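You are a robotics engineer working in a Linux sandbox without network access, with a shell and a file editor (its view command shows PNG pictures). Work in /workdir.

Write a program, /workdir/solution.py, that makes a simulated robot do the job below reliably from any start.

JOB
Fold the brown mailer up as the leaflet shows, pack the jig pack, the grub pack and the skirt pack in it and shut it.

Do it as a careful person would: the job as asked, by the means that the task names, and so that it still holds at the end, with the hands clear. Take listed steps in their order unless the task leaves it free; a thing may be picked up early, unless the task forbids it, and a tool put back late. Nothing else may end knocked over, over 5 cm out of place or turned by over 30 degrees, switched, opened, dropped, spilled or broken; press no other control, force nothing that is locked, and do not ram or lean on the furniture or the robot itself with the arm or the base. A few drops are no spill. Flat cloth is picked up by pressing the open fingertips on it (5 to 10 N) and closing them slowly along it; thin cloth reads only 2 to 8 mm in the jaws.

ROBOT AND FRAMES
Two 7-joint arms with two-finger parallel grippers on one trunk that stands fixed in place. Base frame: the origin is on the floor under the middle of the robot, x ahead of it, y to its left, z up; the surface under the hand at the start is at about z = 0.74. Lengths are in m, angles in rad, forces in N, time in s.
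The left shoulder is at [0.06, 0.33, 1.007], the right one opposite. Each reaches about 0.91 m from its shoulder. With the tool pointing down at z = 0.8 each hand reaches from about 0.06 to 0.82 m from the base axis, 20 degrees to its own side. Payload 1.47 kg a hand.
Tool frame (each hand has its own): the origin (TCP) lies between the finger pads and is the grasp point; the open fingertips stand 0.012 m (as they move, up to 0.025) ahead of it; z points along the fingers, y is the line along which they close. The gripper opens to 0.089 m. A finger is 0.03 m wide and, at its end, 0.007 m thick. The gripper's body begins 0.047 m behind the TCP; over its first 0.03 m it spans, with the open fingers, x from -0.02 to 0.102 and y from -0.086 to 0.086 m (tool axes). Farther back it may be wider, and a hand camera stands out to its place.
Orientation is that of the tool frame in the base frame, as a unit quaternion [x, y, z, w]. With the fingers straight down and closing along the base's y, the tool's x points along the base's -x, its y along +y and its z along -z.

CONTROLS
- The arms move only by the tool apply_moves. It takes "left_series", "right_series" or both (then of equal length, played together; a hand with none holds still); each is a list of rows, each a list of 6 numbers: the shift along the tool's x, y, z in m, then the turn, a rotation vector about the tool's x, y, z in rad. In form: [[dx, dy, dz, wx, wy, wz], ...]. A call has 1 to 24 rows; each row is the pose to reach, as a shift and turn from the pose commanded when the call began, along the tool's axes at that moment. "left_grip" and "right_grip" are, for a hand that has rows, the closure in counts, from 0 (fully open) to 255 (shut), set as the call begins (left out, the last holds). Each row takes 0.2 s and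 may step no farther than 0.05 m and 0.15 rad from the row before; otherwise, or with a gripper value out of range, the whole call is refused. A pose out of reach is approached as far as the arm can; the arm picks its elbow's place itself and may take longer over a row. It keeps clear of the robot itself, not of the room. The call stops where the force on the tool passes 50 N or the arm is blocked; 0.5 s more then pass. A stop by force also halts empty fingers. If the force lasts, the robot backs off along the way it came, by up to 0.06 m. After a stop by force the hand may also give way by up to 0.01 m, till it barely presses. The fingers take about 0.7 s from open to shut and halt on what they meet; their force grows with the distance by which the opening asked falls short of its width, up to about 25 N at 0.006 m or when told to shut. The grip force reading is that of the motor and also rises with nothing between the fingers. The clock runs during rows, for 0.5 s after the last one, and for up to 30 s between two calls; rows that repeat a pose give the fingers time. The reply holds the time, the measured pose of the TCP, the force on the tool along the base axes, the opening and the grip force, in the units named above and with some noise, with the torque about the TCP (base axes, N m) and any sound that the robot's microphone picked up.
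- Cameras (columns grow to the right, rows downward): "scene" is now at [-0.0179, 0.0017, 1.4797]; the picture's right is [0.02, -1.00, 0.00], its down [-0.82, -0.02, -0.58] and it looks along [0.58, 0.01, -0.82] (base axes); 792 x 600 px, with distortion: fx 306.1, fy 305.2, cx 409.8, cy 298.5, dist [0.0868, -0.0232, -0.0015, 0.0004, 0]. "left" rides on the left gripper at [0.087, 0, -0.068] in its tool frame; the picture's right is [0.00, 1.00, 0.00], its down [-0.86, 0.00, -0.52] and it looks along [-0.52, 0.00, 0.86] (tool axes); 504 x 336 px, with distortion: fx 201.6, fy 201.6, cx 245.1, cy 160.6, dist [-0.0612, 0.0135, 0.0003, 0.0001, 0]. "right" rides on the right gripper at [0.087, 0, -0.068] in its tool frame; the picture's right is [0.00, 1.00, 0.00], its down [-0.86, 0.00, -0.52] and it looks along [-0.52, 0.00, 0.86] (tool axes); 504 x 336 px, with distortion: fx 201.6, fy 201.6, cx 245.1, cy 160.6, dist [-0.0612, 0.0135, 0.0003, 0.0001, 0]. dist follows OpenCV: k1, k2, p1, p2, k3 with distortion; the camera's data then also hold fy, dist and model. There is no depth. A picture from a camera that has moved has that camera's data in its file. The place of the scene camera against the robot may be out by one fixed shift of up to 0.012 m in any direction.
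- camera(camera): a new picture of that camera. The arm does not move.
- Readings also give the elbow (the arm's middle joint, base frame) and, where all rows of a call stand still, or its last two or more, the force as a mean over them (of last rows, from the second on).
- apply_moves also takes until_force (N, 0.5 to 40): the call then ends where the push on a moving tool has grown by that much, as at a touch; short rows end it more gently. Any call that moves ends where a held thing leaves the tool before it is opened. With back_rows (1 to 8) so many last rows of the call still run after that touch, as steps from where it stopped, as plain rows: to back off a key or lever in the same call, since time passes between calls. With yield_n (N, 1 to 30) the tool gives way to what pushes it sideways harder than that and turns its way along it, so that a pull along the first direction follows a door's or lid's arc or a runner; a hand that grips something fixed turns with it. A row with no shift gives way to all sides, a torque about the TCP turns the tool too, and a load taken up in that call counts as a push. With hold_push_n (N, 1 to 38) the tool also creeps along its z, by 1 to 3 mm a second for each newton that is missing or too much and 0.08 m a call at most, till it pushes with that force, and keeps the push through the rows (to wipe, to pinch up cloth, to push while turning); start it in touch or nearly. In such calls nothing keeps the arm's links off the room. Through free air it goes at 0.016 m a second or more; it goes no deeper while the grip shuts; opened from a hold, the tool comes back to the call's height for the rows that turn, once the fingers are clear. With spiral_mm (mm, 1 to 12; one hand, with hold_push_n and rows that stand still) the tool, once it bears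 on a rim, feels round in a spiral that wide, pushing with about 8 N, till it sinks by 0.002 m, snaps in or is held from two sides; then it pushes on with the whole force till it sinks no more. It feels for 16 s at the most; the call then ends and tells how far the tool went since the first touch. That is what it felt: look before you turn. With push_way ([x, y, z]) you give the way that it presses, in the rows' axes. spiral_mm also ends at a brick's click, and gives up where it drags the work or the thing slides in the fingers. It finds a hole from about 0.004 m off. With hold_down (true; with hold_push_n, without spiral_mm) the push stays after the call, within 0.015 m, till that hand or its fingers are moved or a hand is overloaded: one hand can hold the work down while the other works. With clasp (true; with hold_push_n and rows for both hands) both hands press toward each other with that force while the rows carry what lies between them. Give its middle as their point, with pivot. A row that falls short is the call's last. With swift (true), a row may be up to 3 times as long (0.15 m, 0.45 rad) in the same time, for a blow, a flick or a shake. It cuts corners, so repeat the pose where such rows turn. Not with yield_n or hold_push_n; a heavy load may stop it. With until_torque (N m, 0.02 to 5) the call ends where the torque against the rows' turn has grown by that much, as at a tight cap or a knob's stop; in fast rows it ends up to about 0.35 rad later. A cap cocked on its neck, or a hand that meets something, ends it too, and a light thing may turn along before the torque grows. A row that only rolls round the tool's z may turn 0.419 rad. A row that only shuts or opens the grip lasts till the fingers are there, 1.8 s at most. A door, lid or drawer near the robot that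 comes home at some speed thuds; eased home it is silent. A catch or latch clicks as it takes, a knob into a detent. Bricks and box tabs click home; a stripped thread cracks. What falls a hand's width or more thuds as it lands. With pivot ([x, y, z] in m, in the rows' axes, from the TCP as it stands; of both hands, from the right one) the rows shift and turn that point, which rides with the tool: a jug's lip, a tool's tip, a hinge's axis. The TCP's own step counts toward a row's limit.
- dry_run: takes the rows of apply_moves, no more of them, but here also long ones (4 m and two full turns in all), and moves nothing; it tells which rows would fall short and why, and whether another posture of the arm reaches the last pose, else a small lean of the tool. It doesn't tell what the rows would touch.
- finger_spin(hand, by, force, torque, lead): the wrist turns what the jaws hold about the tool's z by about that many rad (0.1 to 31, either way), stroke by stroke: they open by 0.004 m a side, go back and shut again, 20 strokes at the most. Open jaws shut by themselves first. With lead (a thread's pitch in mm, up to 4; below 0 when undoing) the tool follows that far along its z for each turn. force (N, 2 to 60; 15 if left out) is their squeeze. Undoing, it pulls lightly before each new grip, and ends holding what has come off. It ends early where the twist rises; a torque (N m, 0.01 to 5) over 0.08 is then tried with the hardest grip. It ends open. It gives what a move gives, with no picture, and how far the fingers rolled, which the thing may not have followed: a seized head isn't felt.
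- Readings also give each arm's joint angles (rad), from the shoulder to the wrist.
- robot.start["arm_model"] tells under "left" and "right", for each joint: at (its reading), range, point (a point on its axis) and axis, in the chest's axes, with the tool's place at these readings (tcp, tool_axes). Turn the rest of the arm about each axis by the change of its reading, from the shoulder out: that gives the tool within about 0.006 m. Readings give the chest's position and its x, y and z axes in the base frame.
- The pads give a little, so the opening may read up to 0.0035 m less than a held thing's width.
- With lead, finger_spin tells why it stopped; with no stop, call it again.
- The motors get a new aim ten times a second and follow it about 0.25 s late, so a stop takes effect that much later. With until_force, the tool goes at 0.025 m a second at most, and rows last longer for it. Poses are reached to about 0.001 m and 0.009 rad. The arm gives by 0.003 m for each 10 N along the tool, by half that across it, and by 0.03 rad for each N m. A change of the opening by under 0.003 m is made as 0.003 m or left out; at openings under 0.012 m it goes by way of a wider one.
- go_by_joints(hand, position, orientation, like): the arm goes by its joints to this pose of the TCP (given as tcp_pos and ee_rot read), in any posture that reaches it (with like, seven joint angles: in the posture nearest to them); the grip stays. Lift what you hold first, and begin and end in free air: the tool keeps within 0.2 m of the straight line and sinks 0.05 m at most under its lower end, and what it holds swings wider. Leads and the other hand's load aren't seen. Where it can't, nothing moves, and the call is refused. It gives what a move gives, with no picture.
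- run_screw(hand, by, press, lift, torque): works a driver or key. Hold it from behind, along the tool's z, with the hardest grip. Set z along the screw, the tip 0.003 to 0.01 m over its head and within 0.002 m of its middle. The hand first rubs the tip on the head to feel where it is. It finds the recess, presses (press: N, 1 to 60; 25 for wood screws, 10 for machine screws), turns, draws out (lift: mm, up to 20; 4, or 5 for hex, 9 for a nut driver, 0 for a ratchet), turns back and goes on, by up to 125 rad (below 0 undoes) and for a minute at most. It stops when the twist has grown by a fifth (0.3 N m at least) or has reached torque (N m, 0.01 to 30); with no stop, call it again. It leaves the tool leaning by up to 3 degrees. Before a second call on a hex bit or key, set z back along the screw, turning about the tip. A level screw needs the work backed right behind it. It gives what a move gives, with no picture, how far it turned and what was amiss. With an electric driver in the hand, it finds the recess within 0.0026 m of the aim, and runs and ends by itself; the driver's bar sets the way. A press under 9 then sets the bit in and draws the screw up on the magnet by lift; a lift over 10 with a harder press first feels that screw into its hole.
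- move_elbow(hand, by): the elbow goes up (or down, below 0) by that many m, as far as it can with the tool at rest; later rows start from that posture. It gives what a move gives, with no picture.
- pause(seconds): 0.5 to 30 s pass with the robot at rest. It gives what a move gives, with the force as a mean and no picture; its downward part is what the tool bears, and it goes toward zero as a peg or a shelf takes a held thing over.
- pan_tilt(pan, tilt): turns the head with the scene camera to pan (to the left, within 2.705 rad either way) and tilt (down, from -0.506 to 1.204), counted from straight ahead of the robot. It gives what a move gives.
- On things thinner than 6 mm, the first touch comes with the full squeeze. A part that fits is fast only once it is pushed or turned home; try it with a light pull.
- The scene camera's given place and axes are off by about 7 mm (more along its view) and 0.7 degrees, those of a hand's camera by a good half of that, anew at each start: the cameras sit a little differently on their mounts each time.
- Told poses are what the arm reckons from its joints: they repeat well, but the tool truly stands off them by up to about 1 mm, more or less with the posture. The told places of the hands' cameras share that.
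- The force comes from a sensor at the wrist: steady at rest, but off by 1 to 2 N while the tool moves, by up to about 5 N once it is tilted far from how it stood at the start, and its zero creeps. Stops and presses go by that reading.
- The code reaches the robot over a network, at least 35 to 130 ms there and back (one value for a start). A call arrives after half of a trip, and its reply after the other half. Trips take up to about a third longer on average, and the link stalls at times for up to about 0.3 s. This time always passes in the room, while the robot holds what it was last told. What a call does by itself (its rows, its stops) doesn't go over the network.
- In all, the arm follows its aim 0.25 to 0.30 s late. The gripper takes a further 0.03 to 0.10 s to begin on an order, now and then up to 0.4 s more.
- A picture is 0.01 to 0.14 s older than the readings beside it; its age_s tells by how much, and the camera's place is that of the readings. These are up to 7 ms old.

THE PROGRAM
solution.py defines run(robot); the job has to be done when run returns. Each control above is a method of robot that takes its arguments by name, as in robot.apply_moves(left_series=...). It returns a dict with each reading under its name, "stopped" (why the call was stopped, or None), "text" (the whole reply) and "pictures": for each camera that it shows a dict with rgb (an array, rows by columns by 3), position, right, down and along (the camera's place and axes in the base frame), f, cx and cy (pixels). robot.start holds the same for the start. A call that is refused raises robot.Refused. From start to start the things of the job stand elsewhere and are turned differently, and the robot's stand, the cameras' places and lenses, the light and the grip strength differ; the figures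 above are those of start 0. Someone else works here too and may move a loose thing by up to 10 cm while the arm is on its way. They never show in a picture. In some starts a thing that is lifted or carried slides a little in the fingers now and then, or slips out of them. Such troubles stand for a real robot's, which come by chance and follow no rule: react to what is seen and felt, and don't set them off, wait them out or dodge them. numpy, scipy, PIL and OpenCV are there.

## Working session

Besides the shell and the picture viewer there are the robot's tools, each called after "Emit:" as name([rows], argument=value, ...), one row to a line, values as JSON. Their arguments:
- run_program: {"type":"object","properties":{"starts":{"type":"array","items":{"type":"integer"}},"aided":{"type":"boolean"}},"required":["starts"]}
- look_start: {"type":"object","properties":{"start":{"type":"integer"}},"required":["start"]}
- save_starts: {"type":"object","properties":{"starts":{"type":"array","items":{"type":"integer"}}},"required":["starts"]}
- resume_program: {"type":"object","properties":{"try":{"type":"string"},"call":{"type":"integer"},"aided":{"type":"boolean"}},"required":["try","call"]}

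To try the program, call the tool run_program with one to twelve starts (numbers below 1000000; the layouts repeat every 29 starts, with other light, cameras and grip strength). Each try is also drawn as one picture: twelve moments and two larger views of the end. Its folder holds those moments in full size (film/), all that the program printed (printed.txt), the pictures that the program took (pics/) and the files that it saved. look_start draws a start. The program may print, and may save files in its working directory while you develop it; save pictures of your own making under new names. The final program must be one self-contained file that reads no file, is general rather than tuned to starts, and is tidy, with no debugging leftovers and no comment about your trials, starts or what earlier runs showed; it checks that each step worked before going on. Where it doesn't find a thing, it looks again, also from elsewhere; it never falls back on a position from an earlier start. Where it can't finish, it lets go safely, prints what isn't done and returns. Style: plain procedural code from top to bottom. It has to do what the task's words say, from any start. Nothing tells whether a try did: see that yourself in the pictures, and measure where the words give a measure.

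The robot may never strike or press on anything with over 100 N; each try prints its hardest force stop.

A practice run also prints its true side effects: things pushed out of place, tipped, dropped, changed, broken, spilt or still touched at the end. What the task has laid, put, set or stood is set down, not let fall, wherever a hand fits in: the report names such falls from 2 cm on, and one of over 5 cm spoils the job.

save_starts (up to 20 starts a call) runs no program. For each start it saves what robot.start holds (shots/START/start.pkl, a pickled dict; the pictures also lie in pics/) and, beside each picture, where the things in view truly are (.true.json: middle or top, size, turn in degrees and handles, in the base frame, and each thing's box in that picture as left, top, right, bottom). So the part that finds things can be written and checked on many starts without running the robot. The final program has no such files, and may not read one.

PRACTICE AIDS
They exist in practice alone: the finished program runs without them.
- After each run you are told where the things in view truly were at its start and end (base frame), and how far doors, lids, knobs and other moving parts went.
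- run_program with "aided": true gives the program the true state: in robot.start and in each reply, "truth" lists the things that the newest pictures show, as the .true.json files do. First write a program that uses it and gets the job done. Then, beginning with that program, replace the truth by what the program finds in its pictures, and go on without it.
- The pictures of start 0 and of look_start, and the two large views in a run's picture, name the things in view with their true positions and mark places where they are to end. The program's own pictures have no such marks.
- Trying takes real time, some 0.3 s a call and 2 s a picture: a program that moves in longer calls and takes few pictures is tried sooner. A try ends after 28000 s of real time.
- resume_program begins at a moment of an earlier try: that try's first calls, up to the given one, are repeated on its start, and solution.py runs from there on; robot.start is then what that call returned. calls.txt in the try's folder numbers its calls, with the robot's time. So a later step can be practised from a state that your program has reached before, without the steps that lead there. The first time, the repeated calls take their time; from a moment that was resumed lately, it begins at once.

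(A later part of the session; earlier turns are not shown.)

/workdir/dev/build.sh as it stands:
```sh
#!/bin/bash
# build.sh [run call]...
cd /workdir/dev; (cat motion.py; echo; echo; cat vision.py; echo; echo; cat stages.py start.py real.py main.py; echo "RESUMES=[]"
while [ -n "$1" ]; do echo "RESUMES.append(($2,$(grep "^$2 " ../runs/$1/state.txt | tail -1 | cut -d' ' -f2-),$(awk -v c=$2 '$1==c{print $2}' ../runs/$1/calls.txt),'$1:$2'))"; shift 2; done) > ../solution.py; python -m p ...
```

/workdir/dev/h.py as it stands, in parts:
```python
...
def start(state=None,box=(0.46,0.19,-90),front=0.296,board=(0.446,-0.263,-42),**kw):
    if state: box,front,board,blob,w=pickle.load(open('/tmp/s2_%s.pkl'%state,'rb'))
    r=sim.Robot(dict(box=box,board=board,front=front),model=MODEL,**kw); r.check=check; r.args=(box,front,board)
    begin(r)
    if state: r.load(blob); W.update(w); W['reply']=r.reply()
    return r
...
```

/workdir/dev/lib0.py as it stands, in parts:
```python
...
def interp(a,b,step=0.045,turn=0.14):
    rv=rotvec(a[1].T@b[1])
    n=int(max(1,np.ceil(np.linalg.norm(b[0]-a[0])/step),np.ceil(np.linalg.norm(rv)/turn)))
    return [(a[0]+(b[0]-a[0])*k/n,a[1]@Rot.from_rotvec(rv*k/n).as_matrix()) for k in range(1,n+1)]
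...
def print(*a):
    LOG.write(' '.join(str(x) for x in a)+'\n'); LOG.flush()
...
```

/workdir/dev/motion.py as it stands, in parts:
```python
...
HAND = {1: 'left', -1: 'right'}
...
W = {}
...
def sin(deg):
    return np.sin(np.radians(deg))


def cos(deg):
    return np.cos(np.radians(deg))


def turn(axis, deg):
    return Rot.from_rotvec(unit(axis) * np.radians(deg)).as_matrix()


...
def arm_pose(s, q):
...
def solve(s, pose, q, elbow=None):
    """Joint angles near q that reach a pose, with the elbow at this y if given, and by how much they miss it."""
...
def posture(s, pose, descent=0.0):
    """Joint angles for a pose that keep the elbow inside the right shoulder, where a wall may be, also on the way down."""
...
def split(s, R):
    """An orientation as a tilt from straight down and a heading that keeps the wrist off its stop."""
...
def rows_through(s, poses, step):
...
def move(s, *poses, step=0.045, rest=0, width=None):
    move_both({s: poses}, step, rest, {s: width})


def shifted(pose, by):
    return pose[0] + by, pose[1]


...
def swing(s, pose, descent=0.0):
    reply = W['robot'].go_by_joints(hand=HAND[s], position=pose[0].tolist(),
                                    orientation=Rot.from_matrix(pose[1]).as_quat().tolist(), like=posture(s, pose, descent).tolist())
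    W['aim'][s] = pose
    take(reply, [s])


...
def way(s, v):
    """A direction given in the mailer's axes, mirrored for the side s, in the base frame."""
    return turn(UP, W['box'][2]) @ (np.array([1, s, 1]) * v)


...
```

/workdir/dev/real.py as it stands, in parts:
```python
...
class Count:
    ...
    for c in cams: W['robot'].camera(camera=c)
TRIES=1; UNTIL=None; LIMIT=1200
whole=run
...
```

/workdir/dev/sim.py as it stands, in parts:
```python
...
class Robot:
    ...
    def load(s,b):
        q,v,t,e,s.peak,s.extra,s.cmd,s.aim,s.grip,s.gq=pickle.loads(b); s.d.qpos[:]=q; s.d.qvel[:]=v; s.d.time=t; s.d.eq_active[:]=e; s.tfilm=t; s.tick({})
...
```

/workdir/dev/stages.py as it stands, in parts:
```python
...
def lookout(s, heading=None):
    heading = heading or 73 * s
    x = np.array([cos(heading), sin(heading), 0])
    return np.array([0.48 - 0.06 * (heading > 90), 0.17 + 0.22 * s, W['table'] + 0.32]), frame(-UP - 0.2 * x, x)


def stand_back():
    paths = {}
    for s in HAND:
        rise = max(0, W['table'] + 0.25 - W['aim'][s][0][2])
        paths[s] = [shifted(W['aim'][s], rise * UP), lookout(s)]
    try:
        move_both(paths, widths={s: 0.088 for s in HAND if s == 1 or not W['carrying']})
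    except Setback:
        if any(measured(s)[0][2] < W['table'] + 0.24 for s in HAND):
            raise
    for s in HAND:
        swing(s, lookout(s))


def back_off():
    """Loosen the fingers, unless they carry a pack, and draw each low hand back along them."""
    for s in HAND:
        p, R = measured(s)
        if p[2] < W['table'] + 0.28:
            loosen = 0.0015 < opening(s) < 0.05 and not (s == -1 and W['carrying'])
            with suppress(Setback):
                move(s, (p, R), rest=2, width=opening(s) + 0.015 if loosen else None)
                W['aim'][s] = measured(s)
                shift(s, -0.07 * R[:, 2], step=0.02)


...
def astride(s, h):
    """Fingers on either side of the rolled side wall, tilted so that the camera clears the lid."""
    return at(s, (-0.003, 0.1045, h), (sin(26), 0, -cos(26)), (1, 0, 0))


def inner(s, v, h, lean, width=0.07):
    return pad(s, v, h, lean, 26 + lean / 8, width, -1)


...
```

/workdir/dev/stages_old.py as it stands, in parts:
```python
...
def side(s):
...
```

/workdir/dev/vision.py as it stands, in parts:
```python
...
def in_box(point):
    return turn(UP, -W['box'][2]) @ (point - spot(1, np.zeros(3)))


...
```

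Emit:
resume_program(try="056_start1", call=461, aided=true)

```text
start 1: the program ran to its end; ended at 755 s after 16 calls; force stops 0; side effects: none; picture: runs/057_start1/film.png
truly, at the start (base frame, m): brown mailer middle [0.476, 0.17, 0.741], turned -90.0 degrees; jig pack middle [0.393, -0.323, 0.76], turned -45.0 degrees; brown mailer inside top [0.48, 0.17, 0.743], turned -90.0 degrees; grub pack middle [0.446, -0.263, 0.76], turned -42.0 degrees; skirt pack middle [0.499, -0.204, 0.76], turned -38.0 degrees; order board middle [0.446, -0.263, 0.746], turned -42.0 degrees; brown mailer front wall middle [0.373, 0.17, 0.741], turned to 0.0 degrees (shut 90.0, open 0.0); brown mailer right front ear middle [0.374, 0.035, 0.741], turned to -0.0 degrees (shut 90.0, open 0.0); brown mailer left front ear middle [0.374, 0.305, 0.741], turned to -0.0 degrees (shut 90.0, open 0.0); brown mailer back wall middle [0.579, 0.17, 0.741], turned to -0.0 degrees (shut 90.0, open 0.0); brown mailer right outer wall middle [0.476, 0.025, 0.741], turned to 0.0 degrees (shut 90.0, open 0.0); brown mailer left outer wall middle [0.476, 0.315, 0.741], turned to 0.0 degrees (shut 90.0, open 0.0); brown mailer right inner wall middle [0.476, -0.054, 0.741], turned to 0.0 degrees (shut 90.0, open 0.0); brown mailer right wall top middle [0.476, -0.015, 0.741], turned to 0.0 degrees (shut 90.0, open 0.0); brown mailer left wall top middle [0.476, 0.355, 0.741], turned to 0.0 degrees (shut 90.0, open 0.0); brown mailer right back ear middle [0.578, 0.035, 0.741], turned to 0.0 degrees (shut 90.0, open 0.0)
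truly, at the end (base frame, m): brown mailer middle [0.487, 0.372, 0.742], turned -101.0 degrees; jig pack middle [0.467, 0.208, 0.748], turned 0.0 degrees; brown mailer inside top [0.491, 0.371, 0.743], turned -101.0 degrees; grub pack middle [0.465, 0.093, 0.748], turned 1.0 degrees; skirt pack middle [0.466, 0.15, 0.748], turned 0.0 degrees; brown mailer tuck flap middle [0.421, 0.384, 0.906], turned to 23.0 degrees (shut 90.0, open 0.0); brown mailer lid middle [0.502, 0.369, 0.856], turned to 49.8 degrees (shut 90.0, open 0.0); brown mailer left lid wing middle [0.528, 0.49, 0.859], turned to -8.9 degrees (shut 90.0, open 0.0); brown mailer right lid wing middle [0.48, 0.246, 0.859], turned to -8.9 degrees (shut 90.0, open 0.0); brown mailer left wall top middle [0.507, 0.475, 0.814], turned to 94.8 degrees (shut 90.0, open 0.0); brown mailer right wall top middle [0.467, 0.268, 0.814], turned to 94.8 degrees (shut 90.0, open 0.0); brown mailer front wall middle [0.422, 0.384, 0.778], turned to 90.1 degrees (shut 90.0, open 0.0); brown mailer back wall middle [0.552, 0.359, 0.778], turned to 90.9 degrees (shut 90.0, open 0.0); brown mailer left inner wall middle [0.506, 0.471, 0.778], turned to 84.6 degrees (shut 90.0, open 0.0); brown mailer left outer wall middle [0.508, 0.478, 0.778], turned to 89.7 degrees (shut 90.0, open 0.0); brown mailer right outer wall middle [0.466, 0.265, 0.778], turned to 89.7 degrees (shut 90.0, open 0.0)
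truly, parts that move: brown mailer front wall turns from 90 (shut) to 0 (open) degrees: 0 at the start, 0 to 142.4 on the way, 90.1 at the end; brown mailer right front ear turns from 90 (shut) to 0 (open) degrees: -0 at the start, -15.9 to 162 on the way, 89.6 at the end; brown mailer left front ear turns from 90 (shut) to 0 (open) degrees: -0 at the start, -15.9 to 160.2 on the way, 89.6 at the end; brown mailer back wall turns from 90 (shut) to 0 (open) degrees: -0 at the start, -0 to 141.5 on the way, 90.9 at the end; brown mailer right outer wall turns from 90 (shut) to 0 (open) degrees: 0 at the start, -2.1 to 90.3 on the way, 89.7 at the end; brown mailer left outer wall turns from 90 (shut) to 0 (open) degrees: 0 at the start, -0.1 to 90 on the way, 89.7 at the end; brown mailer right inner wall turns from 90 (shut) to 0 (open) degrees: 0 at the start, -0.2 to 109.5 on the way, 84.6 at the end; brown mailer right wall top turns from 90 (shut) to 0 (open) degrees: 0 at the start, -0.4 to 98.3 on the way, 94.8 at the end
Trying again to tuck the flap in: the mailer has moved
```

```bash
cd /workdir/runs/057_start1; cat log.txt | cut -c1-260; cat calls.txt | tail -18 | cut -c1-200
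```

```text
736.6 #461 resumed elbowL[0.08 0.33 1.3 ] elbowR[ 0.12 -0.3   1.3 ]
741.8 #466 unmoved [  0.    0.2 -12. ] bro(0.487,0.372,0.742,-11,0) jig(0.467,0.208,0.748,0,0) gru(0.465,0.093,0.748,1,0) ski(0.466,0.15,0.748,0,0) RLW=-9 RWT=95 RFE=90 ROW=90 RIW=85 TF=23 RBE=90 lid=50 FW=90 BW=91 LWT=95 LLW=-9 LIW=85 LOW=90
741.8 #466 TROUBLE the mailer has moved 
754.4 #477 fit 472 417 0.017 
754.4 #477 seen [0.3, -0.2, -0.4] lid 37/50 TF 67/23 LLW 88/-9 LWT 83/95 LIW 97/85 RLW 5/-9 RWT 83/95 
754.4 #477 NOT DONE tuck the flap in 
real 1663 s
460 736.5 s camera
461 736.6 s camera
462 740.7 s apply_moves
463 741.8 s pause
464 741.9 s camera
465 742.0 s camera
466 742.1 s camera
467 743.5 s apply_moves
468 745.8 s apply_moves
469 747.0 s apply_moves
470 748.5 s apply_moves
471 751.3 s apply_moves
472 752.3 s go_by_joints
473 753.3 s go_by_joints
474 754.4 s pause
475 754.5 s camera
476 754.6 s camera
477 754.7 s camera
```

View /workdir/runs/057_start1/film.png

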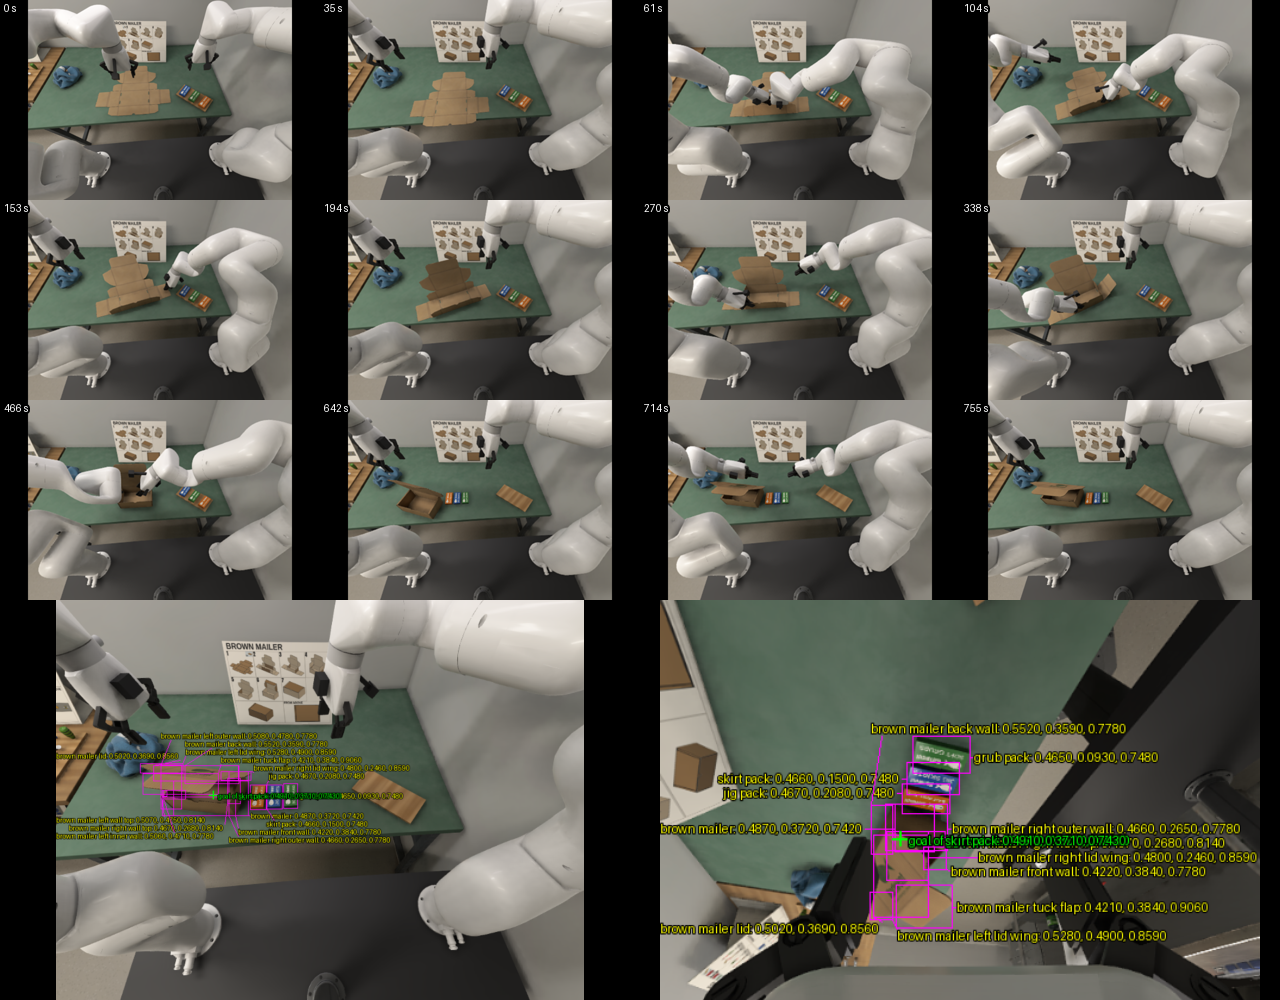

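```bash
cd /workdir/runs; paste 056_start1/calls.txt 057_start1/calls.txt | head -461 | awk '{d=$6-$2; if (d-p>0.25||p-d>0.25) print $0, d; p=d}' | head -30; ls 057_start1 057_start1/film; awk '$1>440 && $1<560' 056_start1/log.txt | cut -c1-200
```

```text
292 475.7 s go_by_joints	292 477.5 s go_by_joints 1.8
304 493.3 s go_by_joints	304 494.5 s go_by_joints 1.2
310 501.5 s apply_moves	310 501.7 s apply_moves 0.2
331 536.1 s go_by_joints	331 536.3 s go_by_joints 0.2
338 544.9 s apply_moves	338 544.9 s apply_moves 0
365 587.3 s apply_moves	365 587.8 s apply_moves 0.5
370 592.6 s apply_moves	370 593.8 s apply_moves 1.2
454 725.7 s apply_moves	454 728.0 s apply_moves 2.3
455 730.0 s apply_moves	455 733.1 s apply_moves 3.1
057_start1:
calls.txt
film
film.png
joints.txt
log.txt
pics
printed.txt
solution.py
state.txt

057_start1/film:
00_0s.png
01_35s.png
02_61s.png
03_104s.png
04_153s.png
05_194s.png
06_270s.png
07_338s.png
08_466s.png
09_642s.png
10_714s.png
11_755s.png
440.8 #276 down 45 [-1.7 -0.1  3. ] err [-0.3 -0.7 -0. ] 0.3 0.0444 bro(0.461,0.15,0.741,0,0) LIW=33 LWT=98 elbowL[0.12 0.3  1.3 ]
442.3 #277 down 60 [-0.7 -0.8  1.8] err [ 0.2 -0.8  0.4] 0.2 0.0376 bro(0.46,0.15,0.741,0,0) LIW=48
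443.9 #278 down 68 [-0.1 -1.7  0.5] err [ 0.1 -0.5  0.4] 0.2 0.0352 bro(0.459,0.151,0.741,0,0) LIW=57
445.2 #279 in 0.027 [-0.7 -1.7  0.6] err [ 0.3 -0.6  0.9] 0.2 0.026 LIW=64
447.0 #280 in 0.019 [-0.8 -1.8 -2.2] err [-0.1 -1.3  0.4] 0.3 0.0224 bro(0.459,0.153,0.743,0,1) LIW=79 LWT=87
448.6 #281 squeeze [-0.1  2.1 -1.8] err [-0.1 -0.  -0.4] 0.2 0.0095 bro(0.459,0.15,0.743,0,1) LIW=110 LWT=71
452.4 #283 closed [-0.36  0.27  0.31] err [0.2 0.1 2.6] 0.3 0.0104 bro(0.459,0.15,0.741,0,0) LIW=101 LWT=78
454.0 #284 press [-1.9 -1.2  9.3] err [ 0.  -0.4  2.2] 0.3 0.0104 LIW=98 LWT=82
457.7 #286 opened [-0.47  0.43  0.19] err [ 1.1 -0.7  1.5] 0.1 0.0308 bro(0.459,0.15,0.742,0,0)
477.9 #297 fit 747 632 0.003 bro(0.459,0.15,0.741,0,0)
477.9 #297 seen [0.6, -0.4, -0.1] LWT 67/82 
477.9 #297 DONE fold the left side wall 
485.2 #300 pack seen [ 0.3938 -0.3232  0.76  ] 135.0 elbowR[-0.04 -0.29  1.28]
489.1 #302 pack gripped 0.0461 [0.07 0.33 0.23] jig(0.394,-0.323,0.76,-45,0)
495.8 #305 pack over 0.0461 [ 0.   0.3 -0.3] jig(-0.022,0.025,0.153,0,16) elbowR[ 0.24 -0.27  1.24]
496.9 #309 unmoved [0. 0. 0.] 
501.5 #310 pack down 0.0461 [ 0.3   0.43 -0.55] jig(0.008,0.056,0.018,0,16)
508.9 #315 packs {'jig': ([0.01, 0.06, 0.011], 179), 'grub': None, 'skirt': None} jig(0.008,0.058,0.011,0,0)
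521.8 #324 fit 719 623 0.003 
521.8 #324 seen [0.5, -0.1, -0.1]  
521.8 #324 DONE pack the jig pack 
528.9 #327 pack seen [ 0.4485 -0.264   0.76  ] 138.0 elbowR[ 0.02 -0.29  1.3 ]
532.5 #329 pack gripped 0.0461 [-0.1  0.4  2. ] gru(0.447,-0.263,0.76,-42,0) elbowR[ 0.14 -0.33  1.3 ]
538.1 #332 pack over 0.0461 [0.9 0.2 0.1] gru(-0.021,-0.026,0.154,0,16) elbowR[ 0.25 -0.2   1.19]
539.2 #336 unmoved [0. 0. 0.] 
543.0 #337 pack down 0.0461 [ 0.2   0.35 -0.2 ] gru(0.007,-0.056,0.018,0,16)
551.1 #342 packs {'jig': ([0.01, 0.059, 0.011], 0), 'grub': None, 'skirt': None} gru(0.007,-0.058,0.011,0,0)
553.8 #345 packs {'jig': ([0.01, 0.059, 0.011], 0), 'grub': None, 'skirt': None} elbowR[ 0.13 -0.33  1.3 ]
557.1 #348 packs {'jig': ([0.01, 0.059, 0.011], 0), 'grub': ([0.009, -0.059, 0.011], 0), 'skirt': ([0.042, -0.36, 0.02], 140)} 
```

```bash
cd /workdir/runs; sed -n 280,298p 056_start1/calls.txt; sed -n 280,298p 057_start1/calls.txt; grep -n "#28[0-9]\|#29[0-9]" 056_start1/log.txt | cut -c1-200; cat 056_start1/printed.txt; awk '$1>=284 && $1<=293' 056_start1/joints.txt
```

```text
280 447.0 s apply_moves
281 448.6 s apply_moves
282 449.6 s apply_moves
283 452.4 s apply_moves
284 454.0 s apply_moves
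285 455.4 s apply_moves
286 457.7 s apply_moves
287 461.0 s apply_moves
288 461.8 s apply_moves
289 464.2 s apply_moves
290 465.9 s apply_moves
291 471.1 s apply_moves
292 475.7 s go_by_joints
293 476.8 s go_by_joints
294 477.9 s pause
295 478.0 s camera
296 478.1 s camera
297 478.2 s camera
298 484.1 s go_by_joints
280 447.0 s apply_moves
281 448.6 s apply_moves
282 449.6 s apply_moves
283 452.4 s apply_moves
284 454.0 s apply_moves
285 455.4 s apply_moves
286 457.7 s apply_moves
287 461.0 s apply_moves
288 461.8 s apply_moves
289 464.2 s apply_moves
290 465.9 s apply_moves
291 471.1 s apply_moves
292 477.5 s go_by_joints
293 478.6 s go_by_joints
294 479.7 s pause
295 479.8 s camera
296 480.0 s camera
297 480.1 s camera
298 486.0 s go_by_joints
123:447.0 #280 in 0.019 [-0.8 -1.8 -2.2] err [-0.1 -1.3  0.4] 0.3 0.0224 bro(0.459,0.153,0.743,0,1) LIW=79 LWT=87
124:448.6 #281 squeeze [-0.1  2.1 -1.8] err [-0.1 -0.  -0.4] 0.2 0.0095 bro(0.459,0.15,0.743,0,1) LIW=110 LWT=71
125:452.4 #283 closed [-0.36  0.27  0.31] err [0.2 0.1 2.6] 0.3 0.0104 bro(0.459,0.15,0.741,0,0) LIW=101 LWT=78
126:   NOTE #284 heard : click, click
127:454.0 #284 press [-1.9 -1.2  9.3] err [ 0.  -0.4  2.2] 0.3 0.0104 LIW=98 LWT=82
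128:457.7 #286 opened [-0.47  0.43  0.19] err [ 1.1 -0.7  1.5] 0.1 0.0308 bro(0.459,0.15,0.742,0,0)
129:477.9 #297 fit 747 632 0.003 bro(0.459,0.15,0.741,0,0)
130:477.9 #297 seen [0.6, -0.4, -0.1] LWT 67/82 
131:477.9 #297 DONE fold the left side wall 
Trying again to tuck the flap in: left hand out of reach, approached as far as the arm can: row 1 (row 1: the arm would meet the robot's body; short by 0.016 m and 0.0 rad)
Stopped, as left hand out of reach, approached as far as the arm can: row 1 (row 1: the arm would meet the robot's body; short by 0.016 m and 0.0 rad). Not done: shutting the lid.
The hands could not be taken clear: left hand out of reach, approached as far as the arm can: row 1 (row 1: the arm would meet the robot's body; short by 0.018 m and 0.0 rad)
284 apply_moves 0.347 0.131 0.108 2.791 0.841 -0.279 -0.414 0.142 0.294 1.291 0.446 0.254 0.782 0.391 0.391 0.490 2.225 1.337 0.272 -2.028 0.194 -0.248 1.260 0.393 0.094 0.802
285 apply_moves 0.414 0.113 0.061 2.775 0.946 -0.258 -0.503 0.137 0.293 1.292 0.447 0.254 0.787 0.391 0.391 0.490 2.225 1.337 0.272 -2.026 0.194 -0.248 1.260 0.393 0.095 0.802
286 apply_moves 0.415 0.110 0.059 2.773 0.956 -0.258 -0.506 0.136 0.293 1.292 0.447 0.254 0.788 0.391 0.391 0.489 2.225 1.333 0.272 -2.025 0.194 -0.248 1.260 0.393 0.094 0.802
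287 apply_moves -1.321 0.564 2.026 2.583 1.929 -0.846 -1.581 0.140 0.451 1.267 0.406 0.255 0.892 0.393 0.391 0.489 2.225 1.332 0.274 -2.023 0.194 -0.248 1.260 0.393 0.095 0.802
288 apply_moves -1.321 0.564 2.026 2.585 1.929 -0.846 -1.581 0.140 0.451 1.267 0.406 0.255 0.892 0.393 0.391 0.489 2.227 1.330 0.274 -2.021 0.193 -0.248 1.260 0.393 0.094 0.802
289 apply_moves -1.321 0.564 2.026 2.585 1.929 -0.846 -1.581 0.140 0.451 1.267 0.406 0.255 0.892 0.394 0.389 0.487 2.227 1.321 0.276 -2.011 0.193 -0.248 1.260 0.393 0.095 0.803
290 apply_moves -1.321 0.564 2.026 2.585 1.929 -0.846 -1.581 0.140 0.451 1.267 0.406 0.255 0.892 0.403 0.033 0.408 2.250 0.925 0.543 -1.497 0.105 -0.288 1.298 0.393 0.095 0.943
291 apply_moves -0.887 0.738 1.325 1.243 2.621 -1.656 -1.571 0.230 0.458 1.215 0.480 0.390 1.060 0.202 0.052 0.307 1.738 0.185 1.319 1.740 0.121 -0.301 1.297 0.480 -0.050 1.060
292 go_by_joints -0.309 -0.108 0.068 1.885 0.182 1.470 1.002 0.080 0.333 1.304 0.480 0.389 1.060 0.202 0.051 0.307 1.738 0.185 1.319 1.737 0.120 -0.301 1.297 0.480 -0.050 1.060
293 go_by_joints -0.309 -0.108 0.068 1.885 0.180 1.470 1.002 0.081 0.333 1.304 0.480 0.389 1.059 0.202 0.051 0.307 1.738 0.185 1.319 1.737 0.120 -0.301 1.297 0.480 -0.050 1.060
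```

```bash
cd /workdir/runs; cat > /tmp/j.py <<'E'
import sys,glob,numpy as np,re
np.set_printoptions(precision=2,suppress=True,linewidth=200)
for d in sorted(glob.glob('/workdir/runs/%s_start*'%sys.argv[1]),key=lambda d:int(d.split('start')[1])):
    J={int(l.split()[0]):(l.split()[1],np.array(l.split()[2:],float)) for l in open(d+'/joints.txt')}
    T={int(l.split()[0]):float(l.split()[1]) for l in open(d+'/calls.txt') if l.split()[0].isdigit()}
    L=[(int(re.search(r'#(\d+)',l).group(1)),l.split('DONE')[1].strip()) for l in open(d+'/log.txt') if 'DONE' in l]
    ks=sorted(J)
    for a,b in zip(ks,ks[1:]):
        if J[b][0]!='go_by_joints': continue
        for h,o in (('L',0),('R',13)):
            qa,qb=J[a][1][o:o+7],J[b][1][o:o+7]
            pa,pb=J[a][1][o+10:o+13],J[b][1][o+10:o+13]
            if (qa[5]*qb[5]<0 or np.abs(qa-qb)[[0,2,4]].max()>1.3) :
                st=next((n for c,n in L if c>=b),'end')
                if st!='tuck the flap in' and st!='end': print(d.split('start')[1],b,h,'%.1fs'%(T[b]-T[a]),st[:24],qa,qb-qa,pa, '' if np.linalg.norm(pa-pb)<0.01 else pb)
E
python /tmp/j.py 056 | awk '{print}' | head -70
```

```text
1 292 L 4.6s fold the left side wall [-0.89  0.74  1.32  1.24  2.62 -1.66 -1.57] [ 0.58 -0.85 -1.26  0.64 -2.44  3.13  2.57] [0.48 0.39 1.06] 
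2 2 R 2.2s fold the front wall [ 0.94 -0.58 -0.52  2.2  -0.28  1.47 -2.62] [-1.08  0.44  1.36 -0.31  0.19 -0.15  0.98] [ 0.39 -0.25  1.07] [ 0.42 -0.05  1.06]
2 308 R 2.3s fold the right side wall [ 1.72  0.17 -1.32  1.73  0.37  1.37  1.6 ] [-1.23 -0.12  1.33  0.02 -0.17 -0.05  0.13] [ 0.48 -0.05  1.06] 
2 353 L 5.3s fold the left side wall [-0.88  0.73  1.29  1.23  2.65 -1.66 -1.59] [ 0.53 -0.84 -1.19  0.66 -2.46  3.12  2.59] [0.48 0.39 1.06] 
2 444 R 2.9s pack the skirt pack [-1.4  -0.75  1.38  1.67  0.92  1.69  1.25] [ 1.65  0.79 -1.11  0.07 -0.73 -0.38  0.5 ] [ 0.48 -0.05  1.06] 
3 291 L 5.2s fold the left side wall [-0.87  0.72  1.26  1.22  2.67 -1.65 -1.61] [ 0.58 -0.82 -1.21  0.66 -2.49  3.12  2.61] [0.48 0.39 1.06] 
4 265 R 2.4s fold the right side wall [ 1.72  0.16 -1.32  1.73  0.36  1.36  1.61] [-1.24 -0.11  1.33  0.01 -0.16 -0.04  0.12] [ 0.48 -0.05  1.06] 
4 310 L 4.9s fold the left side wall [-0.86  0.72  1.25  1.22  2.67 -1.65 -1.61] [ 0.56 -0.83 -1.19  0.67 -2.49  3.12  2.62] [0.48 0.39 1.06] 
4 401 R 3.0s pack the skirt pack [ 0.47  0.37 -0.62  1.75  0.21  1.22 -0.18] [-0.94 -0.47  1.61  0.5  -0.25 -0.3  -1.63] [ 0.58 -0.36  0.92] [ 0.45 -0.12  0.92]
6 318 L 4.7s fold the left side wall [-0.89  0.74  1.32  1.24  2.63 -1.66 -1.58] [ 0.59 -0.85 -1.26  0.65 -2.45  3.12  2.58] [0.48 0.39 1.06] 
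7 2 R 5.7s fold the front wall [-1.76 -0.51  1.51  1.92  0.53  1.29  2.72] [ 1.61  0.37 -0.66 -0.03 -0.63  0.04 -4.36] [ 0.54 -0.34  0.99] [ 0.42 -0.05  1.06]
7 247 R 2.3s fold the right side wall [ 1.71  0.14 -1.29  1.73  0.34  1.35  1.62] [-1.25 -0.1   1.33  0.   -0.14 -0.03  0.11] [ 0.48 -0.05  1.06] 
7 292 L 4.5s fold the left side wall [-0.87  0.72  1.27  1.23  2.66 -1.65 -1.6 ] [ 0.59 -0.83 -1.22  0.66 -2.49  3.12  2.61] [0.48 0.39 1.06] 
9 360 L 3.3s fold the left side wall [ 1.68  0.27 -2.06  1.87  0.39  1.53  0.82] [-1.9  -0.38  2.05  0.01 -0.22 -0.06  0.19] [0.48 0.39 1.06] 
9 454 L 3.1s fold the left side wall [ 1.68  0.27 -2.06  1.88  0.39  1.53  0.82] [-1.92 -0.38  2.06  0.01 -0.21 -0.06  0.19] [0.48 0.39 1.06] 
10 245 R 2.5s fold the right side wall [ 1.79  0.24 -1.43  1.72  0.44  1.39  1.55] [-1.27 -0.19  1.41  0.01 -0.24 -0.07  0.17] [ 0.48 -0.05  1.06] 
10 290 L 5.1s fold the left side wall [ 2.3  -0.66 -1.99  1.23  2.74 -1.62 -1.66] [-2.46  0.55  1.91  0.66 -2.58  3.09  2.68] [0.48 0.39 1.06] 
12 2 R 2.5s fold the front wall [ 1.05 -0.16 -0.69  2.11 -0.11  1.16 -2.73] [-1.17  0.02  1.51 -0.22  0.01  0.17  1.09] [ 0.47 -0.19  0.99] [ 0.42 -0.05  1.06]
12 293 L 5.2s fold the left side wall [-0.89  0.73  1.31  1.24  2.64 -1.65 -1.58] [ 0.56 -0.84 -1.23  0.64 -2.46  3.12  2.58] [0.48 0.39 1.06] 
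14 2 R 2.4s fold the front wall [ 0.85 -0.14 -0.64  2.09 -0.09  1.17 -2.89] [-0.98 -0.    1.47 -0.19 -0.    0.16  1.25] [ 0.49 -0.25  0.99] [ 0.42 -0.05  1.06]
14 272 R 2.3s fold the right side wall [ 1.76  0.17 -1.36  1.74  0.38  1.36  1.6 ] [-1.21 -0.13  1.31  0.   -0.17 -0.03  0.12] [ 0.48 -0.05  1.06] 
14 317 L 4.7s fold the left side wall [-0.89  0.73  1.31  1.24  2.63 -1.65 -1.58] [ 0.5  -0.84 -1.17  0.65 -2.45  3.12  2.58] [0.48 0.39 1.06] 
17 292 L 5.3s fold the left side wall [-0.89  0.73  1.31  1.24  2.63 -1.66 -1.58] [ 0.55 -0.84 -1.22  0.65 -2.45  3.13  2.58] [0.48 0.39 1.06] 
17 347 R 2.9s pack the grub pack [-1.33 -0.48  1.52  1.7   0.68  1.51  1.4 ] [ 1.53  0.53 -1.21  0.04 -0.49 -0.19  0.35] [ 0.48 -0.05  1.06] 
19 246 R 2.4s fold the right side wall [ 1.76  0.19 -1.37  1.73  0.39  1.37  1.59] [-1.29 -0.15  1.4   0.01 -0.19 -0.05  0.14] [ 0.48 -0.05  1.06] 
19 292 L 4.3s fold the left side wall [-0.89  0.73  1.32  1.24  2.63 -1.66 -1.57] [ 0.55 -0.85 -1.23  0.64 -2.44  3.12  2.57] [0.48 0.39 1.06] 
```

```bash
cd /workdir/runs; awk '$1>=262 && $1<=287 {print $1,$2,$3,$4,$5,$6,$7,$8,$9,"|",$13,$14,$15}' 056_start1/joints.txt; cat > /tmp/t.py <<'E'
import pickle,sys
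for f in ('motion','vision','stages'): exec(open('/workdir/dev/%s.py'%f).read())
np.set_printoptions(precision=2,suppress=True,linewidth=200)
W.update(arms=pickle.load(open('/workdir/shots/1/start.pkl','rb'))['arm_model'],chest=np.array([0,0,1.007]),table=0.74)
s=1
def raising(a): return inner(s, 0.108 + 0.12 * cos(a) + 0.012 * sin(a), 0.12 * sin(a) - 0.012 * cos(a), np.interp(a, [40, 90], [55, 45]))
for box in ((0.46,0.15,0),(0.5,0.15,0),(0.52,0.15,0),(0.54,0.15,0),(0.5,0.12,0),(0.5,0.15,-10),(0.5,0.15,10)):
    W['box']=np.array(box); P=[shifted(raising(36), way(s, (0, 0.035, 0.16))),shifted(raising(36), way(s, (0, 0.035, 0))),raising(36),raising(60),raising(90),inner(s,0.1,0.117,58),inner(s,0.066,0.08,22),inner(s,0.066,0.06,10),astride(s,0.03),astride(s,0.09),astride(s,0.13),shifted(astride(s, 0.13), way(s, (-0.04, 0, 0)))]
    q=posture(s,P[0]); print(box,q)
    out=[]
    for p in P:
        q,e=solve(s,p,q); out.append('%.2f/%.2f%s'%(q[4],q[5],'!'*int(e>1e-3)))
    print('   ',*out,q)
E
python /tmp/t.py
```

```text
262 pause -0.169 -0.108 -0.066 1.885 0.169 1.468 1.011 | 0.480 0.390 1.060
266 apply_moves -0.367 0.202 -0.293 2.059 0.621 1.440 -0.925 | 0.445 0.461 0.905
267 apply_moves -0.367 0.201 -0.293 2.059 0.620 1.440 -0.923 | 0.445 0.461 0.905
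268 apply_moves -0.278 0.309 -0.188 2.272 0.798 1.117 -1.031 | 0.446 0.383 0.796
269 apply_moves -0.278 0.309 -0.190 2.272 0.798 1.117 -1.031 | 0.446 0.383 0.796
270 apply_moves -0.166 -0.422 0.546 2.820 0.742 0.237 -0.318 | 0.443 0.231 0.898
271 apply_moves -0.166 -0.269 -0.178 2.567 0.731 0.906 -0.902 | 0.438 0.354 0.914
272 apply_moves -0.347 0.347 -0.407 2.246 1.086 1.433 -1.747 | 0.454 0.432 0.846
273 apply_moves -0.110 -0.010 -0.237 2.615 1.309 0.962 -1.620 | 0.451 0.308 0.851
274 apply_moves 0.154 -0.052 0.035 2.688 1.737 0.300 -1.571 | 0.449 0.256 0.814
275 apply_moves 0.255 -0.017 0.147 2.644 1.822 0.017 -1.461 | 0.446 0.242 0.817
276 apply_moves 0.286 0.070 0.215 2.571 1.915 -0.175 -1.471 | 0.446 0.241 0.811
277 apply_moves 0.602 0.119 -0.049 2.587 1.758 -0.229 -1.251 | 0.447 0.243 0.803
278 apply_moves 0.511 0.124 0.016 2.740 1.093 -0.255 -0.599 | 0.446 0.244 0.789
279 apply_moves 0.501 0.113 0.012 2.745 1.086 -0.248 -0.600 | 0.446 0.248 0.790
280 apply_moves 0.531 0.098 -0.021 2.740 1.145 -0.230 -0.665 | 0.446 0.251 0.793
281 apply_moves 0.552 0.096 -0.045 2.733 1.187 -0.230 -0.710 | 0.446 0.255 0.794
282 apply_moves 0.497 0.099 -0.005 2.749 1.089 -0.236 -0.628 | 0.447 0.255 0.793
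283 apply_moves 0.492 0.098 0.000 2.754 1.079 -0.237 -0.621 | 0.446 0.255 0.792
284 apply_moves 0.347 0.131 0.108 2.791 0.841 -0.279 -0.414 | 0.446 0.254 0.782
285 apply_moves 0.414 0.113 0.061 2.775 0.946 -0.258 -0.503 | 0.447 0.254 0.787
286 apply_moves 0.415 0.110 0.059 2.773 0.956 -0.258 -0.506 | 0.447 0.254 0.788
287 apply_moves -1.321 0.564 2.026 2.583 1.929 -0.846 -1.581 | 0.406 0.255 0.892
(0.46, 0.15, 0) [-0.92  0.1   0.17  2.24  0.94  1.47 -1.49]
    0.94/1.47 0.98/1.19 1.05/1.14 1.14/1.09 1.31/0.96 1.27/1.13 1.70/0.35 1.89/-0.02 1.18/-0.27 2.61/-0.36 2.84/-0.46 2.88/-0.45 [ 0.07 -0.16  0.29  2.43  2.88 -0.45 -2.57]
(0.5, 0.15, 0) [-0.88  0.19  0.2   2.13  0.97  1.43 -1.44]
    0.97/1.43 1.00/1.18 1.06/1.12 1.14/1.06 1.30/0.91 1.27/1.09 1.61/0.28 1.66/-0.07 1.58/-0.34 2.30/-0.44 2.55/-0.52 2.99/-0.45 [-0.8  -0.07  1.08  2.29  2.99 -0.45 -2.73]
(0.52, 0.15, 0) [-0.86  0.23  0.21  2.07  0.97  1.41 -1.42]
    0.97/1.41 1.00/1.17 1.06/1.12 1.14/1.05 1.29/0.89 1.26/1.07 1.56/0.26 1.46/-0.07 1.73/-0.33 2.27/-0.47 2.47/-0.56 2.72/-0.48 [-0.73  0.05  1.09  2.24  2.72 -0.48 -2.46]
(0.54, 0.15, 0) [-0.85  0.28  0.23  2.01  0.98  1.39 -1.39]
    0.98/1.39 1.00/1.17 1.06/1.11 1.13/1.03 1.27/0.87 1.25/1.06 1.49/0.24 1.25/-0.06 1.07/-0.07 0.57/0.12 0.57/0.27 0.72/0.31 [ 2.37  0.4  -2.06  2.66  0.72  0.31 -0.3 ]
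(0.5, 0.12, 0) [-0.82  0.13  0.19  2.2   1.01  1.39 -1.44]
    1.01/1.39 1.06/1.15 1.13/1.09 1.22/1.02 1.38/0.87 1.35/1.05 1.69/0.22 1.78/-0.13 1.72/-0.33 2.31/-0.46 2.54/-0.54 2.72/-0.49 [-0.41 -0.    0.86  2.28  2.72 -0.49 -2.35]
(0.5, 0.15, -10) [-0.81  0.4   0.23  1.84  0.86  1.51 -1.39]
    0.86/1.51 0.85/1.28 0.90/1.22 0.97/1.15 1.10/0.99 1.07/1.17 1.35/0.39 1.34/0.07 1.31/-0.14 -0.10/0.05 -0.25/0.21 -0.38/0.23 [ 0.5  -0.32 -0.4   2.77 -0.38  0.23  0.26]
(0.5, 0.15, 10) [-0.91 -0.04  0.14  2.41  1.06  1.37 -1.47]
    1.06/1.37 1.16/1.12 1.25/1.07 1.34/1.01 1.53/0.85 1.49/1.04 1.94/0.17 2.26/-0.12 2.43/-0.23 2.55/-0.42 2.66/-0.53 2.57/-0.54 [ 0.62 -0.04 -0.11  2.35  2.57 -0.54 -2.  ]
```

```bash
cd /workdir/runs; cat > /tmp/t.py <<'E'
import pickle,sys
for f in ('motion','vision','stages'): exec(open('/workdir/dev/%s.py'%f).read())
np.set_printoptions(precision=3,suppress=True,linewidth=200)
W.update(arms=pickle.load(open('/workdir/shots/1/start.pkl','rb'))['arm_model'],chest=np.array([0,0,1.007]),table=0.74)
s=1; W['box']=np.array([0.459,0.15,0])
def path(q0,q1,n=6):
    P=[arm_pose(s,q0+(q1-q0)*k/n) for k in range(n+1)]
    a,b=P[0][0],P[-1][0]
    for x in P:
        t=np.clip((x[0]-a)@(b-a)/max((b-a)@(b-a),1e-9),0,1)
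        print('    tcp',in_box(x[0]),'cam',in_box(x[0]+x[1]@[0.1,0,-0.068]),'dev %.3f'%np.linalg.norm(x[0]-a-t*(b-a)))
ql=posture(s,lookout(s)); print(ql)
q286=np.array([0.415,0.110,0.059,2.773,0.956,-0.258,-0.506]); q287=np.array([-1.321,0.564,2.026,2.583,1.929,-0.846,-1.581])
print('287->lookout'); path(q287,ql)
q=q287
for k in np.linspace(0,1,8): q,e=solve(s,shifted(astride(s,0.13),k*np.array([0,0.2,0.1])+[-0.04*(1-k),0,0]),q)
print('out',q,e); path(q,ql)
for h in (0.06,0.09,0.11):
    q=q286
    for k in np.linspace(0.025,h,8): q,e=solve(s,astride(s,k),q)
    print(h,q,e)
path(q286,q); print(); path(q,ql)
E
python /tmp/t.py; for d in 056_start10 056_start2 056_start3 056_start4; do n=$(grep " opened" $d/log.txt | tail -1 | grep -o "#[0-9]*" | tr -d '#'); awk -v n=$n '$1>=n && $1<=n+1 {print $1,$3,$4,$5,$6,$7,$8,$9,"|",$13,$14,$15}' $d/joints.txt; done
```

```text
[-0.265 -0.109  0.026  1.886  0.173  1.468  1.008]
287->lookout
    tcp [-0.053  0.104  0.152] cam [0.007 0.105 0.257] dev 0.000
    tcp [0.045 0.062 0.142] cam [0.091 0.108 0.244] dev 0.107
    tcp [0.117 0.038 0.156] cam [0.159 0.114 0.24 ] dev 0.181
    tcp [0.149 0.037 0.184] cam [0.201 0.125 0.248] dev 0.210
    tcp [0.142 0.068 0.218] cam [0.204 0.16  0.266] dev 0.189
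    tcp [0.1   0.139 0.262] cam [0.158 0.237 0.302] dev 0.118
    tcp [0.021 0.24  0.32 ] cam [0.054 0.347 0.367] dev 0.000
out [-1.656  1.033  2.055  2.187  1.984 -1.251 -2.42 ] 1.3632521357605058e-05
    tcp [-0.014  0.304  0.252] cam [0.046 0.304 0.357] dev 0.000
    tcp [0.118 0.278 0.209] cam [0.146 0.31  0.322] dev 0.137
    tcp [0.208 0.237 0.2  ] cam [0.216 0.297 0.305] dev 0.221
    tcp [0.241 0.184 0.212] cam [0.261 0.266 0.299] dev 0.251
    tcp [0.212 0.153 0.229] cam [0.26  0.242 0.295] dev 0.229
    tcp [0.136 0.174 0.262] cam [0.192 0.269 0.309] dev 0.145
    tcp [0.021 0.24  0.32 ] cam [0.054 0.347 0.367] dev 0.000
0.06 [ 0.312  0.084  0.155  2.47   2.258 -0.274 -1.857] 0.00023253881530929912
0.09 [ 0.155  0.032  0.239  2.378  2.613 -0.354 -2.287] 2.2178703725973528e-05
0.11 [ 0.136 -0.004  0.224  2.339  2.744 -0.407 -2.447] 6.4839211226767014e-06
    tcp [-0.011  0.105  0.049] cam [0.049 0.105 0.154] dev 0.000
    tcp [0.005 0.131 0.07 ] cam [0.06  0.128 0.178] dev 0.031
    tcp [0.01  0.15  0.087] cam [0.062 0.145 0.196] dev 0.051
    tcp [0.006 0.16  0.099] cam [0.059 0.153 0.208] dev 0.058
    tcp [-0.002  0.155  0.109] cam [0.053 0.149 0.216] dev 0.052
    tcp [-0.01   0.137  0.118] cam [0.048 0.133 0.224] dev 0.032
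    tcp [-0.014  0.105  0.132] cam [0.046 0.105 0.237] dev 0.000

    tcp [-0.014  0.105  0.132] cam [0.046 0.105 0.237] dev 0.000
    tcp [0.11  0.12  0.208] cam [0.128 0.155 0.323] dev 0.117
    tcp [0.179 0.107 0.294] cam [0.182 0.175 0.393] dev 0.195
    tcp [0.191 0.085 0.348] cam [0.214 0.174 0.426] dev 0.228
    tcp [0.16  0.087 0.355] cam [0.21  0.181 0.411] dev 0.206
    tcp [0.101 0.138 0.333] cam [0.158 0.237 0.372] dev 0.125
    tcp [0.021 0.24  0.32 ] cam [0.054 0.347 0.367] dev 0.000
284 -1.211 -0.433 1.794 2.712 1.876 0.147 -1.171 | 0.417 0.254 0.786
285 -0.031 -0.271 0.398 2.520 2.991 -0.450 -2.641 | 0.377 0.254 0.891
347 0.326 0.119 0.162 2.756 1.031 -0.260 -0.579 | 0.447 0.253 0.788
348 -1.309 0.572 2.019 2.576 1.925 -0.855 -1.583 | 0.408 0.253 0.893
285 0.278 0.110 0.206 2.772 0.998 -0.265 -0.550 | 0.445 0.254 0.788
286 -1.395 0.499 2.075 2.573 1.995 -0.782 -1.641 | 0.405 0.254 0.893
304 0.318 0.119 0.173 2.756 1.054 -0.258 -0.586 | 0.445 0.254 0.787
305 -1.398 0.485 2.070 2.562 2.012 -0.771 -1.648 | 0.406 0.255 0.893
```

```bash
cd /workdir/dev; python - <<'E'
s=open('stages.py').read()
s=s.replace("""    for s in HAND:
        swing(s, lookout(s))


def back_off""","""    for s in HAND:
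        if W['reply'][HAND[s] + '_joint angles'][5] < 0:
            turn_wrist_over(s)
        swing(s, lookout(s))


def back_off""")
s=s.replace("""def stand_back():""",'''def turn_wrist_over(s):
    """A wrist that is bent backward swings wide as it turns over, so that is done high up and to the side."""
    p, R = shifted(lookout(s), (0, 0.06 * s, 0.1))
    move(s, (p, turn((0, -1, 0), 45) @ R))
    swing(s, (p, R))


def stand_back():''')
open('stages.py','w').write(s)
E
cat > /tmp/t.py <<'E'
import pickle,sys
for f in ('motion','vision','stages'): exec(open('/workdir/dev/%s.py'%f).read())
np.set_printoptions(precision=3,suppress=True,linewidth=200)
W.update(arms=pickle.load(open('/workdir/shots/1/start.pkl','rb'))['arm_model'],chest=np.array([0,0,1.007]),table=0.74)
s=1; W['aim']={1:lookout(1)}
p, R = shifted(lookout(s), (0, 0.06 * s, 0.1))
for q in (np.array([-0.89,0.74,1.32,1.24,2.62,-1.66,-1.57]),np.array([2.3,-0.66,-1.99,1.23,2.74,-1.62,-1.66])):
  for P in rows_through(1,[(p, turn((0, -1, 0), 45) @ R)],0.045):
    q,e=solve(s,P,q); print(q,round(e,4))
print(posture(s,(p,R)))
E
python /tmp/t.py; cat > main.py <<'E'
def main(robot):
    whole(Count(robot))
E
sed -i 's/^TRIES=1;/TRIES=2;/' real.py; ./build.sh
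```

```text
[-1.039  0.662  1.404  1.32   2.655 -1.551 -1.627] 0.0
[-1.209  0.597  1.501  1.392  2.692 -1.444 -1.691] 0.0
[-1.402  0.55   1.622  1.46   2.734 -1.336 -1.76 ] 0.0001
[-1.607  0.532  1.767  1.527  2.767 -1.229 -1.824] 0.0
[-1.796  0.552  1.917  1.594  2.778 -1.127 -1.871] 0.0
[-1.947  0.602  2.049  1.66   2.768 -1.027 -1.902] 0.0001
[ 2.15  -0.569 -1.918  1.306  2.789 -1.515 -1.734] 0.0
[ 1.975 -0.484 -1.834  1.377  2.853 -1.406 -1.82 ] 0.0001
[ 1.761 -0.409 -1.722  1.445  2.937 -1.297 -1.926] 0.0001
[ 1.5   -0.354 -1.563  1.511  3.036 -1.191 -2.045] 0.0001
[ 1.219 -0.349 -1.356  1.578  3.108 -1.09  -2.145] 0.0001
[ 1.017 -0.411 -1.171  1.644  3.113 -0.99  -2.193] 0.0001
[-0.386  0.014  0.015  1.456  0.158  1.792  0.928]
```

```bash
cd /workdir/dev; python - <<'E'
s=open('stages.py').read()
s=s.replace("""    move(s, (p, turn((0, -1, 0), 45) @ R))
""","""    with suppress(Setback):
        move(s, (p, turn((0, -1, 0), 45) @ R))
""")
open('stages.py','w').write(s)
E
./build.sh
```

```text
(no output)
```

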